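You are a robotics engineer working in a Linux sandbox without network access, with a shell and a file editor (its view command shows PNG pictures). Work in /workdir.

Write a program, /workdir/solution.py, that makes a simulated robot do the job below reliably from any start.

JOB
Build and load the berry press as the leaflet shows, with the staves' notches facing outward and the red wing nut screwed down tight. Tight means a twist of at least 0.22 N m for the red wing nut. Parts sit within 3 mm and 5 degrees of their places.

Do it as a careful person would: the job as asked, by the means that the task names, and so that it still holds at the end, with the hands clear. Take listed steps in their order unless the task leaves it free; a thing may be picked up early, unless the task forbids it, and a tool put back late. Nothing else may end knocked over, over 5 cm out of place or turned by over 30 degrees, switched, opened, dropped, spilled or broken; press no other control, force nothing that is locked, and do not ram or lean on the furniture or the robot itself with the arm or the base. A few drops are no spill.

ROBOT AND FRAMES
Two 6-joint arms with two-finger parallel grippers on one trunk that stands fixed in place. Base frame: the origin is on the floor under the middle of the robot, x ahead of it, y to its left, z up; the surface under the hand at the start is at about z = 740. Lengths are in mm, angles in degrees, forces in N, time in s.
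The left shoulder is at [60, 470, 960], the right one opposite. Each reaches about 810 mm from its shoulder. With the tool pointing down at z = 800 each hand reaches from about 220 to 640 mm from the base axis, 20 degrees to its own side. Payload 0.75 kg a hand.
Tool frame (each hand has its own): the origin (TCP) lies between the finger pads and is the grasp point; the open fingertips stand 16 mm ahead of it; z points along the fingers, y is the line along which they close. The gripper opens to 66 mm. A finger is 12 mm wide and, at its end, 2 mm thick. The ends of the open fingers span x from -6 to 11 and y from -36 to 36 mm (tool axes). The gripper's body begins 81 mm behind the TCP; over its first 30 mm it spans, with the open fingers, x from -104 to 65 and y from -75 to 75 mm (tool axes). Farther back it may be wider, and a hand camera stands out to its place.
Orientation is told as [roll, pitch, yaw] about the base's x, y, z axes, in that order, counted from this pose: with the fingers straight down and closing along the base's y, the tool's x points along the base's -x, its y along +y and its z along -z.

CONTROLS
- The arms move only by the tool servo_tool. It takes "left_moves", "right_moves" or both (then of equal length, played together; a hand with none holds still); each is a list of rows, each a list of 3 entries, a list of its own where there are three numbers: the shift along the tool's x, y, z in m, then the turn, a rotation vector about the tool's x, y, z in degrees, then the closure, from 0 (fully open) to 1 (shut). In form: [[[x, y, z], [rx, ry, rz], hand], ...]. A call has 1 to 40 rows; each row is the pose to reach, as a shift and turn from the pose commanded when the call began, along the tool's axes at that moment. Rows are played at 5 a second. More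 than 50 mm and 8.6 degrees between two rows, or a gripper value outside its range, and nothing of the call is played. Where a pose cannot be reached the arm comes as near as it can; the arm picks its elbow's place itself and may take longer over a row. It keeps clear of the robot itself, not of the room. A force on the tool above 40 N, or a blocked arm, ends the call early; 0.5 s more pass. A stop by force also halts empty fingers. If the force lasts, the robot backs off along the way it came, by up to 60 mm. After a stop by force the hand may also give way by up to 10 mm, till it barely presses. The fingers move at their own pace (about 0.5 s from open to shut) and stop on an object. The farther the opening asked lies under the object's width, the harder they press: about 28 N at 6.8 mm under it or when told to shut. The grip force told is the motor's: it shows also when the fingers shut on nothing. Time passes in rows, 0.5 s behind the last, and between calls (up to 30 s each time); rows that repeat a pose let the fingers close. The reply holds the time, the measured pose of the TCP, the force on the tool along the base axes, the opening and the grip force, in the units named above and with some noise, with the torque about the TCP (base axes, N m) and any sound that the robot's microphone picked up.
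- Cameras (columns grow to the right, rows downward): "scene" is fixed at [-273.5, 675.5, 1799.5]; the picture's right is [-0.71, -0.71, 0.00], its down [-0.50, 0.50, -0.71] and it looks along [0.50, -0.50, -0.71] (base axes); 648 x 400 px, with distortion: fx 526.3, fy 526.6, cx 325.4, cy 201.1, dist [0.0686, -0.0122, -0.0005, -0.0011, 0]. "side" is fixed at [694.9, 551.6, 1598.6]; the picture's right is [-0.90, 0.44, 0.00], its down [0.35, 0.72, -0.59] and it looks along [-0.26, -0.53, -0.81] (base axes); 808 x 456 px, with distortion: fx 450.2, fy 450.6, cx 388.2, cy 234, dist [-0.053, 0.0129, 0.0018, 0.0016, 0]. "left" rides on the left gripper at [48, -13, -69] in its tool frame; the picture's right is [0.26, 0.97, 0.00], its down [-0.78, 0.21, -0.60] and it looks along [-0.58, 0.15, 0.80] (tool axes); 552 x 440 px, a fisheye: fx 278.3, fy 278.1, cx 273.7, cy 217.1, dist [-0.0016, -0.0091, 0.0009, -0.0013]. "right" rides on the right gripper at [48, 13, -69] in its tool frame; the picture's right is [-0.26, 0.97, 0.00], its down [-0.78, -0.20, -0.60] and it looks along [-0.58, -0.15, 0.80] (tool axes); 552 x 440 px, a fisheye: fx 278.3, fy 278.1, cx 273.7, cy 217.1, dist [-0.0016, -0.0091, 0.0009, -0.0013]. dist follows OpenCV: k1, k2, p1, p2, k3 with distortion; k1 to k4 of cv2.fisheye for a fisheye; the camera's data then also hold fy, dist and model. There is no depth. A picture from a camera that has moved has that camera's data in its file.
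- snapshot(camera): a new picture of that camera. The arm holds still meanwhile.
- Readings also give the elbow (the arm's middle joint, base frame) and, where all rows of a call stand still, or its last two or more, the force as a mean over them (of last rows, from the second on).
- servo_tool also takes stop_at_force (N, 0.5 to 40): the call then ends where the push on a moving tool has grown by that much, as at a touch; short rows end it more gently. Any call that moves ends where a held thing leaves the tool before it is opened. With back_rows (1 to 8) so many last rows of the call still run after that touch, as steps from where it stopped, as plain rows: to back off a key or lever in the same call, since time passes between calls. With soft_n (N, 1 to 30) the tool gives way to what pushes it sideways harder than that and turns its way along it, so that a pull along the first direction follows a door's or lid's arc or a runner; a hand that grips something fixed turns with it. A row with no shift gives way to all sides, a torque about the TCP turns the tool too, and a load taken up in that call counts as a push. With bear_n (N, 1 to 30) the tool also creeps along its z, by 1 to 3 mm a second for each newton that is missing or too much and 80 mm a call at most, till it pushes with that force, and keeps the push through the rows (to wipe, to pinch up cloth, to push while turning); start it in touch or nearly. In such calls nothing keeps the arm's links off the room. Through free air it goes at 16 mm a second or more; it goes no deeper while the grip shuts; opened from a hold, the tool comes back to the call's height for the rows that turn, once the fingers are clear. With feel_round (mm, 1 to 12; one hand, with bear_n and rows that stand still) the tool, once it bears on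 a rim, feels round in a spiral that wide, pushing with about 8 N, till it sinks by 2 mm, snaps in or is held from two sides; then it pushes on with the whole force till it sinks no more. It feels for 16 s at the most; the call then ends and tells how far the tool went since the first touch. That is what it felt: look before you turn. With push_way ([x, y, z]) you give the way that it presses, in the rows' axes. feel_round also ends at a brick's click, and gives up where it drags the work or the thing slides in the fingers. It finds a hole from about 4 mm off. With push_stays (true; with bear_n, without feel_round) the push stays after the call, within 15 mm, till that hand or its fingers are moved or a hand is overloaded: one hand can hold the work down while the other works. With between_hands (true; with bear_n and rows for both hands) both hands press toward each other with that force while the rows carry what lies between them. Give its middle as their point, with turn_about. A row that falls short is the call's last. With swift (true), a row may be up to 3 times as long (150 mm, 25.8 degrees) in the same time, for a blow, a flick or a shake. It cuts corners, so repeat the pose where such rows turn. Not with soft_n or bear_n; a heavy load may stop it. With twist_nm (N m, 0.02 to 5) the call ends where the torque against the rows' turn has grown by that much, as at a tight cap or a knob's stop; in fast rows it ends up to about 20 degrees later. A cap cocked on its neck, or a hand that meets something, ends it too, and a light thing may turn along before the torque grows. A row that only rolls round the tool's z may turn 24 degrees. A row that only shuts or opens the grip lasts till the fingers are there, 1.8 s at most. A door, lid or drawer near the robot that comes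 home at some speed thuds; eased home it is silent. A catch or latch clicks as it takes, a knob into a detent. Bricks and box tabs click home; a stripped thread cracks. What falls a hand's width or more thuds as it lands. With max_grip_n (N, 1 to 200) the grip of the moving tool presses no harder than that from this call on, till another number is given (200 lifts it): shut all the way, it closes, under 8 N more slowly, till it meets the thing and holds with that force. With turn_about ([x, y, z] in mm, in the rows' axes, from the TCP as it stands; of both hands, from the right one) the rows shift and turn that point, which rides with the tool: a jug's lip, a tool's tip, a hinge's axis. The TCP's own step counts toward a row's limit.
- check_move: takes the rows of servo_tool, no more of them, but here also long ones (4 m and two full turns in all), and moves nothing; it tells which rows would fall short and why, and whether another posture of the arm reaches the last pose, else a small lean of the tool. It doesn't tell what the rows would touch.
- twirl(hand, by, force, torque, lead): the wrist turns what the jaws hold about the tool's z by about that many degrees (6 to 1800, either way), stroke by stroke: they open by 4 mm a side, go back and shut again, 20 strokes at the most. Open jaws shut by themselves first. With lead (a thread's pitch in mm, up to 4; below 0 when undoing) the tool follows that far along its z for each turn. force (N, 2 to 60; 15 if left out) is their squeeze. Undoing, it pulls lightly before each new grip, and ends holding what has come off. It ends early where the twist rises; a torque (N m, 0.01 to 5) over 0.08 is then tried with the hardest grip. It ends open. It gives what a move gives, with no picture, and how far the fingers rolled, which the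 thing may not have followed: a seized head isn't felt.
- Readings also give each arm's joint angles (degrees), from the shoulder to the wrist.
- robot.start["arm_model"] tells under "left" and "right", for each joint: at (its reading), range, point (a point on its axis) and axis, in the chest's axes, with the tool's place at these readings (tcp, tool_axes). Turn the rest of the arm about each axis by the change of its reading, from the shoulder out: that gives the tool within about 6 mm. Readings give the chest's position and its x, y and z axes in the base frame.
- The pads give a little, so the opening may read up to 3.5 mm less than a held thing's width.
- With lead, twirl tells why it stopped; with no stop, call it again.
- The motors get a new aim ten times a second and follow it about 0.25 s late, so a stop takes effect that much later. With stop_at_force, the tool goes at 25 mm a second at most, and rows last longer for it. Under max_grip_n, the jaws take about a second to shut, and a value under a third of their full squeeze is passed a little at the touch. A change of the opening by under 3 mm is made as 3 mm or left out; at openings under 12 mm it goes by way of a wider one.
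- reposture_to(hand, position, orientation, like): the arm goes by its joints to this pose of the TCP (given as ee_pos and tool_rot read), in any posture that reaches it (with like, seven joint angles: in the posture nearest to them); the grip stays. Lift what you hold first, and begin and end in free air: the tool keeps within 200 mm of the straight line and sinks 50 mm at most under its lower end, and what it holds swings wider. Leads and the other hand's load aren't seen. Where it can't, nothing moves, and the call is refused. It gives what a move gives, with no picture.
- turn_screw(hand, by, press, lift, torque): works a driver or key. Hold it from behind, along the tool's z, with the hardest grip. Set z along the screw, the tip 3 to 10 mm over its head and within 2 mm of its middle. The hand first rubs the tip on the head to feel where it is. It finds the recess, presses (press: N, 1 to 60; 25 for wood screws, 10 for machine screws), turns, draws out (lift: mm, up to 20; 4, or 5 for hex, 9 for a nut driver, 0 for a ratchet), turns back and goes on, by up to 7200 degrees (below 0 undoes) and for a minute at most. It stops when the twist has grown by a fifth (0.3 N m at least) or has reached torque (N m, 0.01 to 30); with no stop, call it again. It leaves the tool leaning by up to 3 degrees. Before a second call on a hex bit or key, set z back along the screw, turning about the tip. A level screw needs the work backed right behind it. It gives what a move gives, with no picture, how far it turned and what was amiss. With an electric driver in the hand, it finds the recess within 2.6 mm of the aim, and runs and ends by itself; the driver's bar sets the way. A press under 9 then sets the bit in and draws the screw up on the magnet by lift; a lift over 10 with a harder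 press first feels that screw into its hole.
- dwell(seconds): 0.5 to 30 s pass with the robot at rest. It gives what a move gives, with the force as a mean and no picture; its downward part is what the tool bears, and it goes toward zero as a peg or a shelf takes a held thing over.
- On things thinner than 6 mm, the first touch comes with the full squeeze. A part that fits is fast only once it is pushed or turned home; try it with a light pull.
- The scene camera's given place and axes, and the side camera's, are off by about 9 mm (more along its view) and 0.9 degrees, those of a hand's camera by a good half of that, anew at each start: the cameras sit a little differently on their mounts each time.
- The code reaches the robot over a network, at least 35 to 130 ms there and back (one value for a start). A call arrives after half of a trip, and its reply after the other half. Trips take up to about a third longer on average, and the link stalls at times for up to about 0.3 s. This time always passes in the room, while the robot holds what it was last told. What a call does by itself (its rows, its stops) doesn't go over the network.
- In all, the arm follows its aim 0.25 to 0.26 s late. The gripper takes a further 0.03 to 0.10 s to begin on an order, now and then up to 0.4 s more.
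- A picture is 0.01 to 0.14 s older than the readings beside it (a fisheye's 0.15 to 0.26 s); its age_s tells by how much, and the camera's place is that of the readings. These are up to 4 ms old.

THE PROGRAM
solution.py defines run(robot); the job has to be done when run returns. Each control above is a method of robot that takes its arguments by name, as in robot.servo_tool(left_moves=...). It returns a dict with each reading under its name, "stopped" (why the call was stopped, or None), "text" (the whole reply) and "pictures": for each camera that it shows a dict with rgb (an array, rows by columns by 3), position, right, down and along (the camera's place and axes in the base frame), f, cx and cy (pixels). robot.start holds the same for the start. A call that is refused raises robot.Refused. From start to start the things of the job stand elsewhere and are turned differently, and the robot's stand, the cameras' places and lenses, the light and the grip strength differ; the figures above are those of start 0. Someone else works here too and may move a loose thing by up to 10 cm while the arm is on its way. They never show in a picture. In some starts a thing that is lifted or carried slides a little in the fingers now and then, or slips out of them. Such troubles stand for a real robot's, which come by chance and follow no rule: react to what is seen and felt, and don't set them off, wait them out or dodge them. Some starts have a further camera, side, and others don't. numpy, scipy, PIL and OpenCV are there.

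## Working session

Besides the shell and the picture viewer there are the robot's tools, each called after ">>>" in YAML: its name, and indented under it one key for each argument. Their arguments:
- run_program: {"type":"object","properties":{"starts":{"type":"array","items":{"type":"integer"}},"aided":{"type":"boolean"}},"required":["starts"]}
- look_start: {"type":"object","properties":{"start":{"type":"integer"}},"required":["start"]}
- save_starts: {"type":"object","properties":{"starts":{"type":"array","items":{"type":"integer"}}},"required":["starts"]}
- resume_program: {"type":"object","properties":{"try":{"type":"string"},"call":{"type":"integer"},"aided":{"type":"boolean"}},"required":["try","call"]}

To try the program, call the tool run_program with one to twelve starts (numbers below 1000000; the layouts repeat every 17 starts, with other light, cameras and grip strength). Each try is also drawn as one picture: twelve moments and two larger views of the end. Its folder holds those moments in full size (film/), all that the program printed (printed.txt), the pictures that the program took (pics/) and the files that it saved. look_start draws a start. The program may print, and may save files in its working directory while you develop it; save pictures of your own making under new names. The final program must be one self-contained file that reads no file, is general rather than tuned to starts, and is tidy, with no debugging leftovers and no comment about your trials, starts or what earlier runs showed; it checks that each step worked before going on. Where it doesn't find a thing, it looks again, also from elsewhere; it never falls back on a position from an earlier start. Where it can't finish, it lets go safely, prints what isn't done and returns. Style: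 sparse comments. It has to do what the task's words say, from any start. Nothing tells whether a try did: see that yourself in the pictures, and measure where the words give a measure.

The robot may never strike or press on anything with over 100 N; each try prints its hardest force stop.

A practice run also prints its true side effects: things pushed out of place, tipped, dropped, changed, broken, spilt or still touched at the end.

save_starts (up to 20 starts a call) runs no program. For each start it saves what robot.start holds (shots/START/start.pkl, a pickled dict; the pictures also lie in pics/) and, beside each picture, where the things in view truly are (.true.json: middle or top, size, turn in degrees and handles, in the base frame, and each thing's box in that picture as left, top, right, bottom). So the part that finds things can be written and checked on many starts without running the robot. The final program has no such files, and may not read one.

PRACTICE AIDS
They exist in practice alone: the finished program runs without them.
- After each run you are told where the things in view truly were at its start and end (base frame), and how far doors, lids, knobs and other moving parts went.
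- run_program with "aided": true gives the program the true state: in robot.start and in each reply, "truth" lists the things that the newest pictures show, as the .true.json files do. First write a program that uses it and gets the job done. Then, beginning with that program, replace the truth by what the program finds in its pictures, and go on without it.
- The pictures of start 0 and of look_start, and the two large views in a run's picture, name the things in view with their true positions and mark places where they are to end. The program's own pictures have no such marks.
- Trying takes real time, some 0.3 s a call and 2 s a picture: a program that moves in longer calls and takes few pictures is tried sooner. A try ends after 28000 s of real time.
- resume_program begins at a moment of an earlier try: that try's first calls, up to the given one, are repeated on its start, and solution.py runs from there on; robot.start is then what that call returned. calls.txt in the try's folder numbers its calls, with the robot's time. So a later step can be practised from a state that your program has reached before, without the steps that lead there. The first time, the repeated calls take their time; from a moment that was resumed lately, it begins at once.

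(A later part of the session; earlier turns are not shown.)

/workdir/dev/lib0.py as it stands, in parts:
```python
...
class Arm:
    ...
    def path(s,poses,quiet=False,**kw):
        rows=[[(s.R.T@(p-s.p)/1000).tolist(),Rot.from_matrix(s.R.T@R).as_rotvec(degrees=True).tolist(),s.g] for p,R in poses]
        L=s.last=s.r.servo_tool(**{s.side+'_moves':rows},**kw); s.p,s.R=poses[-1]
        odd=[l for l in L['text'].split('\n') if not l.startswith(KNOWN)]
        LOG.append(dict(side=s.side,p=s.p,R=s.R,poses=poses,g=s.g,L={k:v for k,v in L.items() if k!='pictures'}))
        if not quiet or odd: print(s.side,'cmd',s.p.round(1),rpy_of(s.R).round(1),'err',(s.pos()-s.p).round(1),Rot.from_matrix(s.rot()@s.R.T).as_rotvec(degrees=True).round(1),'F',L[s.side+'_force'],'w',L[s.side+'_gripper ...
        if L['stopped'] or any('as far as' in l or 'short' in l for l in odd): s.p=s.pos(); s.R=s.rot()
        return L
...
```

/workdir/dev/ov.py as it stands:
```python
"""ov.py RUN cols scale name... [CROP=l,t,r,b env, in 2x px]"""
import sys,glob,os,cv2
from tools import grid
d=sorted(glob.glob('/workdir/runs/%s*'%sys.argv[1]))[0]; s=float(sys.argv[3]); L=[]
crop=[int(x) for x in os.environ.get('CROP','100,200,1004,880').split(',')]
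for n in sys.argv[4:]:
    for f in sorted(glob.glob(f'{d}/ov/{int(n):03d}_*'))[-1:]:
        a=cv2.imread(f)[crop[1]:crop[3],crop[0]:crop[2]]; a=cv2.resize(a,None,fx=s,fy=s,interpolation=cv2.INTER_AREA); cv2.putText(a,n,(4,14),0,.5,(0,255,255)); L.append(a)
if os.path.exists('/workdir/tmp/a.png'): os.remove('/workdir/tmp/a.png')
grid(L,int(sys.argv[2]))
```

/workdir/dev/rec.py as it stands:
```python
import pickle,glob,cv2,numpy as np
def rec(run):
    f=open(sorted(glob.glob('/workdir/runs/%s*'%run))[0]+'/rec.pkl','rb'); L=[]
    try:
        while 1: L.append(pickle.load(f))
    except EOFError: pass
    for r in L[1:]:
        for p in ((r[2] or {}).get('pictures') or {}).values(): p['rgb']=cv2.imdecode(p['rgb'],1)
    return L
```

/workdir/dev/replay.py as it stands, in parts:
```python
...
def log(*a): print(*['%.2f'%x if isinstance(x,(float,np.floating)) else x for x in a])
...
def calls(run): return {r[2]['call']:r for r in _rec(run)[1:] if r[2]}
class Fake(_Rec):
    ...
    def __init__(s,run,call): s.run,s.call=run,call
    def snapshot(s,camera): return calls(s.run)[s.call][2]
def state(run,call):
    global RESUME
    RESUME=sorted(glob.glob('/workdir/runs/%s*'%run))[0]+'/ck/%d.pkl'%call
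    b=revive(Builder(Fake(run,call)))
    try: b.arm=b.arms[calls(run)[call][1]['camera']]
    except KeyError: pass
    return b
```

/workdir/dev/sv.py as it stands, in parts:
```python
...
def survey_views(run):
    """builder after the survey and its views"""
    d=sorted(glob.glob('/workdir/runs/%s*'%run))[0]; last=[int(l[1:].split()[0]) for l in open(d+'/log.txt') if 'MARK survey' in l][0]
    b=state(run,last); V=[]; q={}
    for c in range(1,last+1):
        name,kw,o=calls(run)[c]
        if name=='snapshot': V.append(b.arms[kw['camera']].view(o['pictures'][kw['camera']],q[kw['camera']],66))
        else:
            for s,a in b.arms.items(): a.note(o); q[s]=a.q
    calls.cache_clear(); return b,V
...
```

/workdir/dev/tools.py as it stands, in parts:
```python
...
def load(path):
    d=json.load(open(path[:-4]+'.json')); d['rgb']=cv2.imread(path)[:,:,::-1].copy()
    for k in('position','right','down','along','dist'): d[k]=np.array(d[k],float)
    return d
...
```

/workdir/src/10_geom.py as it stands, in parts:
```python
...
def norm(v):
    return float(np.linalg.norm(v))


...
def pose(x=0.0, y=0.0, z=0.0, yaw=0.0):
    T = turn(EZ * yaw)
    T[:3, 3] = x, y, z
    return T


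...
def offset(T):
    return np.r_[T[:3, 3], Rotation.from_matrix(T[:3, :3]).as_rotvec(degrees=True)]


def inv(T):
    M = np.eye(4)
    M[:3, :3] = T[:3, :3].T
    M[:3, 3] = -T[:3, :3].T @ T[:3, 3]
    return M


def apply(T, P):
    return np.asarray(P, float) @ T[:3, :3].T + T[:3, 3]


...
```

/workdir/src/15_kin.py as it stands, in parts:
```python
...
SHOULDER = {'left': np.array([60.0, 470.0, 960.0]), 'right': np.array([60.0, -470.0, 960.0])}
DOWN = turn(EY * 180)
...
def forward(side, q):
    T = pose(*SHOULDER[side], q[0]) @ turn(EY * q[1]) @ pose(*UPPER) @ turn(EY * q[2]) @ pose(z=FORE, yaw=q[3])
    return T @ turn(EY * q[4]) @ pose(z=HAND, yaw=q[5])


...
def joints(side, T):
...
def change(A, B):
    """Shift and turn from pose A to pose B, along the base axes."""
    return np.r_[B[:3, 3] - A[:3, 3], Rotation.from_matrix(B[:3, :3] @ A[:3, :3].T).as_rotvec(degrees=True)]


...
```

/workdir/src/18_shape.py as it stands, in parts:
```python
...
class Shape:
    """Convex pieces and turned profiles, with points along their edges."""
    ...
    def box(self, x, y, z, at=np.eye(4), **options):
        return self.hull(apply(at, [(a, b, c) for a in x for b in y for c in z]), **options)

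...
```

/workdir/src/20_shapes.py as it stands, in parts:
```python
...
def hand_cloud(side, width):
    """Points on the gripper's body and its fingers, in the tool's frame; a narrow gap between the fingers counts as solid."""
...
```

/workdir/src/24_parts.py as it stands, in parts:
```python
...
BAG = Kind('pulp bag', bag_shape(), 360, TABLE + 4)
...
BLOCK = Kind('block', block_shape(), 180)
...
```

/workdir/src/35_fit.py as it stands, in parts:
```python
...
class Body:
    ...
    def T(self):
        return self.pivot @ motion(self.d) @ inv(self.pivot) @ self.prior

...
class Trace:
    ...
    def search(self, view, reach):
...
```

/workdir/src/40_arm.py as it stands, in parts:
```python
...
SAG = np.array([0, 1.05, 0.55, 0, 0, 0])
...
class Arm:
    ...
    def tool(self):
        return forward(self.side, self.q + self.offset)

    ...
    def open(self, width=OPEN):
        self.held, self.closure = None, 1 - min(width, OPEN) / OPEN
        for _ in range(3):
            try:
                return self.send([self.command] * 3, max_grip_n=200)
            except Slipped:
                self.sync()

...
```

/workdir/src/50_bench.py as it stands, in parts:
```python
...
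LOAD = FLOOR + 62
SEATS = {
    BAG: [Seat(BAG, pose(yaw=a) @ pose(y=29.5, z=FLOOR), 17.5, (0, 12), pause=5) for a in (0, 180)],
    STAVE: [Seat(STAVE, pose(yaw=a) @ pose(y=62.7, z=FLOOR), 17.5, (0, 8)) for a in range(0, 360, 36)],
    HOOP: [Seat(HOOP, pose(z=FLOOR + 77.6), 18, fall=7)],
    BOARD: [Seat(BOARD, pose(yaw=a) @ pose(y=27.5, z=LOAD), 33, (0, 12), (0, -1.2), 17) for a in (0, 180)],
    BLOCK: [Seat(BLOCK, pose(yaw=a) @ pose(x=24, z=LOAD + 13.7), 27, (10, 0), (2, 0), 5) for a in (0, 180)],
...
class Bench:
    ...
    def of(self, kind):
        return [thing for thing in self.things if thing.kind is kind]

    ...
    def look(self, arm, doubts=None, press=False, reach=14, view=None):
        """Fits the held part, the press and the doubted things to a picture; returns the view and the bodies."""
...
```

```bash
cd /workdir/dev; cat > /tmp/t9.py <<'E'
import sys,re; sys.path.insert(0,'/workdir/dev')
from replay import *
R=pickle.load(open('/workdir/runs/020_start7/probe.pkl','rb'))
for Z in (850,858,863):
  D={}
  for side,y,yaw,lean,laz,z,cl,Rm,t in R:
    m=re.search(r"row 3: ([^;]*); short by ([\d.]+) mm and ([\d.]+)",t)
    if not m or 'body' not in m[1] or cl==.8 or y==-470: continue
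    P=apply(pose(120+float(m[2]),y,z)@Rm,hand_cloud(side,66)); P=P[P[:,2]<Z]
    D.setdefault((side[0],y,yaw,lean,laz),[]).append('%4.0f'%P[:,0].min() if len(P) else '  - ')
  print(Z)
  for k,v in D.items():
      if k[1]==-250: print('%-30s'%(k,),*v)
E
python3 /tmp/t9.py
```

```text
850
('r', -250, 0, 0, 0)            167  178  174  175
('r', -250, 90, 0, 0)           163  176  170  172
('r', -250, 45, 0, 0)           165  172  167  171
('r', -250, 160, 0, 0)          175  176  172  175
('r', -250, 90, 24, 90)         177  163  170  170
('r', -250, 0, 35, 180)         171  171  108  163
('r', -250, 90, 35, 180)        172  172  149  151
858
('r', -250, 0, 0, 0)            167  138  172  174
('r', -250, 90, 0, 0)           163  176  168  169
('r', -250, 45, 0, 0)           165  170  166  167
('r', -250, 160, 0, 0)          119  176  170  170
('r', -250, 90, 24, 90)         177  163  169  165
('r', -250, 0, 35, 180)         171  171  104  154
('r', -250, 90, 35, 180)        172  172  142  148
863
('r', -250, 0, 0, 0)            167  138  172  173
('r', -250, 90, 0, 0)           163  176  166  166
('r', -250, 45, 0, 0)           165  170  164  164
('r', -250, 160, 0, 0)          119  176  168  169
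('r', -250, 90, 24, 90)         177  163  169  163
('r', -250, 0, 35, 180)         169  171  104  149
('r', -250, 90, 35, 180)        172  172  138  142
```

```bash
cd /workdir/dev; python3 - <<'E'
import sys,glob; sys.path.insert(0,'/workdir/dev')
from replay import *
for d in sorted(glob.glob('/workdir/runs/01[89]*')):
    run=d.split('/')[-1]; C=calls(run); L=[(c,[l for l in o['text'].split('\n') if 'out of reach' in l][0]) for c,(n,kw,o) in C.items() if 'out of reach' in o['text']]
    print(run,len(L),[(c,l[l.index('(')+1:][:70]) for c,l in L[:2]]); calls.cache_clear()
E
python3 cl.py 019_start0 557 562 | cut -c1-150; CROP=200,200,900,850 python3 ov.py 019_start0 4 0.52 541 558 579 602
```

```text
018_start0 0 []
018_start10 0 []
018_start11 0 []
018_start12 0 []
018_start13 0 []
018_start14 5 [(102, "row 2: the arm would meet the robot's body; short by 7.0 mm and 0.0 de"), (103, "row 2: the arm would meet the robot's body; short by 3.0 mm and 0.0 de")]
018_start15 0 []
018_start16 0 []
018_start9 0 []
019_start0 2 [(614, "row 1: the arm would meet the robot's body; short by 3.0 mm and 0.0 de"), (707, 'row 23: joint 6 at its end (1 is at the shoulder); short by 2.0 mm and')]
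019_start16 3 [(546, "row 27: the arm would meet the robot's body; short by 32.0 mm and 0.0 "), (548, "row 5: the arm would meet the robot's body; short by 4.0 mm and 0.0 de")]
019_start7 5 [(93, "row 7: the arm would meet the robot's body; short by 15.0 mm and 3.0 d"), (95, "row 2: the arm would meet the robot's body; short by 11.0 mm and 1.0 d")]
557 882 r servo 4 rows to -9 -1 -11 | 1 -1 -0 | 1.00  -> 328.9 88.7 935.6 | 0 -20 96 F 0 -0 -7 T 0.27 -0.08 -0.03 w 54.7 28.1 
558 snap right
559 885 r servo 7 rows to 8 2 18 | -1 0 -0 | 1.00  -> 329.6 88.7 921.3 | -0 -20 96 F 10 20 1 T -0.22 0.16 0.06 w 54.7 28.0 
560 887 r servo 9 rows to 11 0 27 | -1 1 0 | 1.00  -> 328.0 90.8 910.1 | -0 -21 96 F 0 2 4 T -0.29 0.04 0.05 w 54.7 27.9 
561 888 r servo 3 rows to 1 -4 -4 | -2 1 0 | 1.00  -> 330.6 87.4 907.1 | 2 -19 96 F -11 -19 -2 T 0.21 -0.22 -0.08 w 54.7 27.9 
562 889 r servo 2 rows to -2 2 -5 | 0 -0 -0 | 1.00  -> 329.9 86.6 909.2 | 2 -18 96 F -8 -14 -4 T 0.23 -0.16 -0.07 w 54.7 27.8 
```

View /workdir/tmp/a.png

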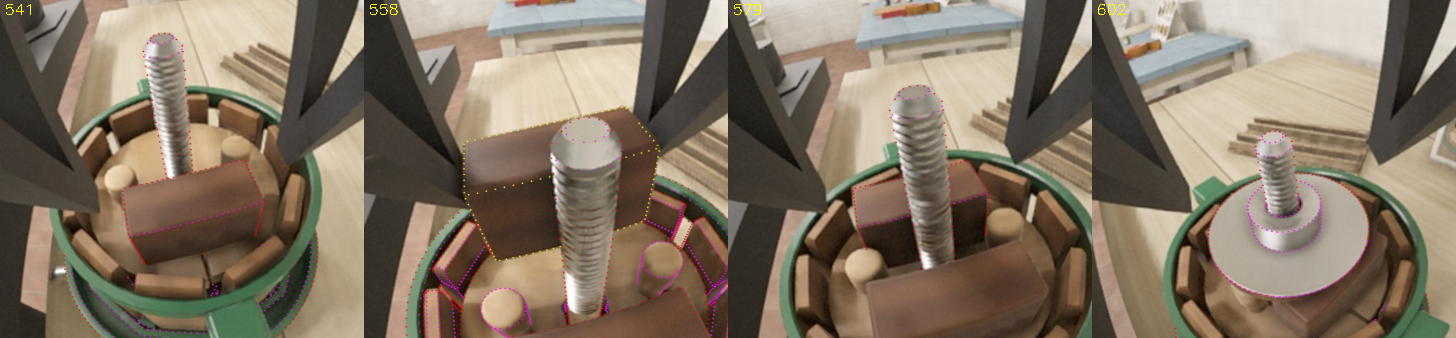

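```bash
cd /workdir/dev; W=130 ../lg 019_start16 | sed -n '/MARK draw_base/,/MARK pulp bag1/p' | grep -E 'move|grip|sunk|PLACED|gate'; cat > /tmp/t10.py <<'E'
import sys; sys.path.insert(0,'/workdir/dev')
from replay import *
import replay
def mk(c): return Shape('walnut').box((-12+c,12-c),(-28+c,28-c),(c,36-c),step=2.5)
for run,call in (('019_start0',541),('019_start0',579),('019_start16',460),('019_start16',510)):
    o=[]
    for c in (0,.4,.7,1.0):
        BLOCK.shape=mk(c); BLOCK.parts=[(BLOCK.shape,np.eye(4))]
        b=state(run,call); t=[t for t in b.of(BLOCK) if t.seat][-1] if call in(541,460) else max(b.of(BLOCK),key=lambda t:t.T[1,3])
        view,bodies=b.look(b.arm,{t:(2,2,3,3,3,3)},True,12)
        o.append('%s %.2f'%(apply(inv(b.base)@bodies[t].T,(0,0,18))-[0,0,LOAD+31.7],bodies[t].score))
    print(run,call,*o)
E
python3 /tmp/t10.py
```

```text
[48 82] move right 21 lean 24 [226.3 -259 744] [328.5 36.6 790] True
[54 96] gripped 36.30 34.70 15.40 [0.3 -0.5 -0.9 0 -0.2 -0.2]
[58 107] grip 0.64 [-1.2 0 -1.9 0.3 0.9 1]
[63 113] grip 0.63 [-0.3 -0.1 -0.1 0.5 0.4 0.3]
[63 113] gate [0.5 0 0.8 0 -0.9 0.1]
[64 115] sunk to 7.50 [1.4 -0.3 -8.6 -0.1 -1.1 0.1] [1.1 0.1 2.6]
[69 119] grip 0.66 [-0.5 -0.3 0 0.9 0.8 0.9]
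[69 119] gate [0.5 -0.4 0.7 -0.8 -1 0.4]
[70 121] sunk to -2.00 [1.1 -1 1.9 -1.2 -1.1 0.1] [0.8 2.3 4.7]
[75 126] PLACED pulp bag score 0.73 merit 0.51 [0.6 0.3 0.4 0.8 0.2 1.4]
[75 126] move right 86 lean 35 [296.2 -263.5 744] [269.5 36.1 790] True
[82 140] gripped 35.10 33.62 15.10 [0.6 0.6 -0.3 -0.1 -0.2 -0.2]
[86 149] grip 0.54 [0.2 -0.2 -4.2 0.3 -2.5 0.2]
[93 156] grip 0.67 [1.4 -0.7 -0.5 -0.7 -1.9 1.8]
[93 156] gate [1.4 1.2 0.6 2.3 -0.6 1.7]
[98 160] grip 0.71 [0.1 -0.1 0.1 0.2 0 0.4]
[98 160] gate [0.3 -0.4 0.8 0 -0.4 0.1]
[99 163] sunk to 7.50 [0.4 1.4 -7.4 0 -0.2 0.2] [1.5 1.1 3]
[104 167] grip 0.69 [0.1 0 -0.2 0.1 -0.2 0.1]
[104 167] gate [-0.6 0 -0.6 0.5 -0.2 -0.1]
[105 169] sunk to -2.00 [-3.1 -1.5 -1.3 0 0 0.2] [-4.2 -9.4 10]
[110 174] PLACED pulp bag score 0.56 merit 0.32 [2 2.9 -1.9 -1.6 1 -2.4]
[110 174] move left 82 lean 10 [270.9 38.2 788.1] [269.5 36.1 790] True
[120 195] gripped 34.30 33.62 16.30 [1.5 0.9 -1.3 -0.1 -0.1 -0.2]
[123 200] grip 0.72 [-1.4 -0.6 0.2 -0.7 4.3 -1.7]
[127 205] grip 0.72 [-0.1 0 0.3 -0.3 0.6 -0.1]
[127 205] gate [-0.2 -0.3 -0.1 -0.4 0.4 0]
[128 207] sunk to 7.50 [-0.8 1.9 -9.6 -0.1 0.5 -0.1] [-0.1 -1.1 2.5]
[131 209] grip 0.71 [-0.2 0.1 -0.1 -0.3 0.3 -0.2]
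[131 209] gate [-1 0.2 -1.5 -0.5 0.6 0.2]
[132 212] sunk to -2.00 [-0.5 -0.3 2 -0.2 0.9 0.3] [-3.1 5.1 5.4]
[137 217] PLACED pulp bag score 0.79 merit 0.62 [-0.1 0.3 -0.8 -0.9 1.2 -3]
019_start0 541 [26.4  0.2 -4.2] 0.73 [27.1 -0.1 -2.1] 0.75 [27.8 -0.2 -0.5] 0.74 [28.2 -0.4  0.6] 0.70
019_start0 579 [-24.8  -0.5  -3.6] 0.60 [-24.4  -0.4  -2.7] 0.61 [-23.9  -0.4  -1.7] 0.61 [-22.9  -0.5  -0.4] 0.57
019_start16 460 [24.1 -0.2 -6.3] 0.65 [24.7 -0.3 -3.9] 0.65 [24.2 -0.7 -3.3] 0.64 [24.8 -0.7 -1.3] 0.58
019_start16 510 [-24.3   1.1  -3.9] 0.59 [-23.6   1.   -2.5] 0.57 [-23.    0.9  -1.4] 0.58 [-22.4   0.7  -0.3] 0.55
```

```bash
cd /workdir/dev; cat > bagtrack.py <<'E'
"""bagtrack.py RUN first last : pose of both bags in all looks"""
import sys; sys.path.insert(0,'/workdir/dev')
from replay import *
import replay
replay.log=lambda *a:0
run=sys.argv[1]
for c,(n,kw,o) in calls(run).items():
    if n!='snapshot' or not int(sys.argv[2])<=c<=int(sys.argv[3]): continue
    b=state(run,c)
    if norm((b.arm.tool[:3,3]-b.base[:3,3])[:2])>100: continue
    B=[t for t in b.of(BAG) if t.seat]
    view,bodies=b.look(b.arm,{t:(2,2,.5,1,1,4) for t in B},True,14)
    print(c,b.arm.side[0],b.arm.held.kind.name[:5] if b.arm.held else '-','%.2f'%bodies['press'].score,*['| %d %s %.2f'%(SEATS[BAG].index(t.seat),offset(inv(b.base@t.seat.at)@bodies[t].T)[[0,1,5]],bodies[t].score) for t in sorted(B,key=lambda t:SEATS[BAG].index(t.seat))])
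E
python3 bagtrack.py 019_start16 70 380 | awk 'NR<16 || NR%3==0'
```

```text
75 r - 0.69 | 0 [-0.8  0.6  1.5] 0.73
86 r pulp  0.74 | 0 [-1.1  0.9  1.7] 0.59
93 r pulp  0.72 | 0 [-0.6  0.2  1.5] 0.66
98 r pulp  0.71 | 0 [-0.6  0.2  1.4] 0.62
104 r pulp  0.67 | 0 [-0.2 -0.1  1.3] 0.68
110 r - 0.69 | 0 [-1.8  2.8  6.5] 0.68 | 1 [ 0.2 -1.8 -2.5] 0.46
113 l - 0.72 | 0 [-2.3  2.9  6.3] 0.72 | 1 [ 3.9 -1.5 -3.3] 0.76
123 l pulp  0.74 | 0 [-2.2  2.1  4.9] 0.64
127 l pulp  0.74 | 0 [-2.4  1.8  7.2] 0.70
131 l pulp  0.73 | 0 [-1.4  1.4  5.2] 0.58
137 l - 0.71 | 0 [-2.3  3.   6.3] 0.75 | 1 [-0.2  0.9 -3.1] 0.80
146 l stave 0.68 | 0 [-1.9  2.6  6. ] 0.63 | 1 [ 0.5  0.5 -1.9] 0.67
152 l stave 0.67 | 0 [-0.   3.   5.7] 0.76 | 1 [ 0.5  0.1 -2. ] 0.67
158 l - 0.67 | 0 [-1.6  2.8  5.5] 0.72 | 1 [ 0.4  0.6 -2.1] 0.67
169 l stave 0.59 | 0 [-2.1  2.4  5.6] 0.66 | 1 [ 0.4  1.4 -3. ] 0.73
190 l stave 0.71 | 0 [-1.9  2.3  8.6] 0.70 | 1 [ 1.   0.4 -2.9] 0.66
212 l stave 0.52 | 0 [-2.4  1.7  5.6] 0.71 | 1 [-0.7  1.4 -2.5] 0.71
231 l stave 0.74 | 0 [-2.3  1.   5.9] 0.76 | 1 [ 0.6  0.6 -2.8] 0.66
250 l stave 0.60 | 0 [-3.3  1.5  6.3] 0.69 | 1 [ 0.4  0.6 -3.3] 0.65
275 l stave 0.69 | 0 [-3.4  2.   6.9] 0.78 | 1 [-1.5 -1.1 -7.6] 0.52
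294 l stave 0.54 | 0 [-1.9  1.8  3.7] 0.61 | 1 [-0.5  1.3 -3.1] 0.67
313 l stave 0.59 | 0 [-1.2  2.   3.8] 0.57 | 1 [-0.4  0.7 -2.7] 0.82
330 l - 0.58 | 0 [-2.1  2.2  4.8] 0.62 | 1 [-0.5  0.4 -2.8] 0.78
351 l - 0.46 | 0 [-2.6  3.6  6.3] 0.77 | 1 [ 0.5  0.  -3. ] 0.65
373 l - 0.44 | 0 [-1.4  2.2  4.1] 0.72 | 1 [-1.3  0.2 -2.8] 0.65
```

```bash
cd /workdir/dev; python3 cl.py 019_start16 53 54 | cut -c1-150;  python3 cl.py 019_start7 83 84 | cut -c1-150; python3 - <<'E'
import sys,glob; sys.path.insert(0,'/workdir/dev')
from replay import *
for d in sorted(glob.glob('/workdir/runs/01[89]*')):
    run=d.split('/')[-1]; c=[int(l[1:].split()[0]) for l in open(d+'/log.txt') if 'MARK survey' in l][0]; b=state(run,c); o=[]
    for s,a in b.arms.items():
        for yaw in (0,):
            T=pose(230,np.sign(SHOULDER[s][1])*200,790,yaw)@DOWN; o.append(change(T,forward(s,joints(s,T)-a.bias-SAG))[:3])
    print(run,*o); calls.cache_clear()
E
```

```text
53 95 r servo 6 rows to -1 -0 27 | -0 -0 0 | 0.34  -> 228.5 -230.2 788.6 | -2 23 83 F 1 2 4 T -0.19 0.17 -0.11 w 44.1 0.0 
54 96 r servo 3 rows to 0 0 0 | 0 0 0 | 1.00 {'max_grip_n': 18} -> 228.7 -230.8 788.2 | -2 24 83 F -1 -2 5 T 0.24 -0.13 -0.01 w 36.3 15.4 
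83 143 r servo 7 rows to 1 0 28 | -0 -0 -0 | 0.34  -> 235.3 -256.3 788.8 | -1 25 71 F -0 3 4 T -0.19 0.19 -0.07 w 44.1 0.0 
84 144 r servo 3 rows to 0 0 0 | 0 0 0 | 1.00 {'max_grip_n': 18} -> 235.2 -256.6 788.6 | -1 25 71 F -0 1 5 T 0.16 -0.09 -0.05 w 36.1 15.8 
018_start0 [ 1.4 -3.2  7.7] [1.5 4.3 7.8]
018_start10 [ 1.8 -8.2  8.9] [2.8 4.  6.3]
018_start11 [ 2.7 -8.5  7.9] [-0.5  7.8  7.2]
018_start12 [-0.5  2.1  6.1] [-1.1  2.1  9.4]
018_start13 [  3.5 -13.9   8.7] [ 3.7 -0.7 10.3]
018_start14 [ 4.  -5.8  7.5] [ 2.3 12.3 10. ]
018_start15 [  0.6 -12.9   7.5] [ 1.6 -4.4  9.2]
018_start16 [ 8.5 -3.4  5.2] [ 4.9 13.3  7.3]
018_start9 [-0.8  0.6  7.6] [0.7 6.1 6.5]
019_start0 [ 1.6 -3.2  7.8] [1.7 4.3 7.6]
019_start16 [ 6.8 -2.2  5.4] [ 4.4 14.3  7.2]
019_start7 [ 0.6 -2.   6. ] [ 2.7 11.   7. ]
```

```bash
cd /workdir && wc -l src/*.py && cat build.py
```

```text
   88 src/10_geom.py
   36 src/15_kin.py
  137 src/18_shape.py
   41 src/20_shapes.py
   27 src/22_base.py
   73 src/24_parts.py
   48 src/30_view.py
   26 src/32_colours.py
  160 src/35_fit.py
  105 src/37_find.py
   44 src/38_calib.py
  174 src/40_arm.py
  144 src/45_plan.py
  226 src/50_bench.py
  135 src/55_planner.py
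  175 src/60_hands.py
  139 src/70_job.py
 1778 total
"""build.py [final | RUN CALL] [extra.py]"""
import sys,glob,re
src=''.join(open(f).read() for f in sorted(glob.glob('/workdir/src/*.py'))); a=sys.argv[1:]
if a[:1]==['final']:
    src=''.join(l for l in src.splitlines(True) if not l.rstrip().endswith('#D'))
else:
    if a and a[-1].endswith('.py'): src+='\n'+open(a.pop()).read()
    h=open('/workdir/dev/harness.py').read()
    if a: h=h.replace('RESUME = None','RESUME = %r'%('%s/ck/%s.pkl'%(glob.glob('/workdir/runs/%s*'%a[0])[0],a[1])))
    src+=h
compile(src,'solution.py','exec'); open('/workdir/solution.py','w').write(src); print(src.count('\n'),'lines')
```

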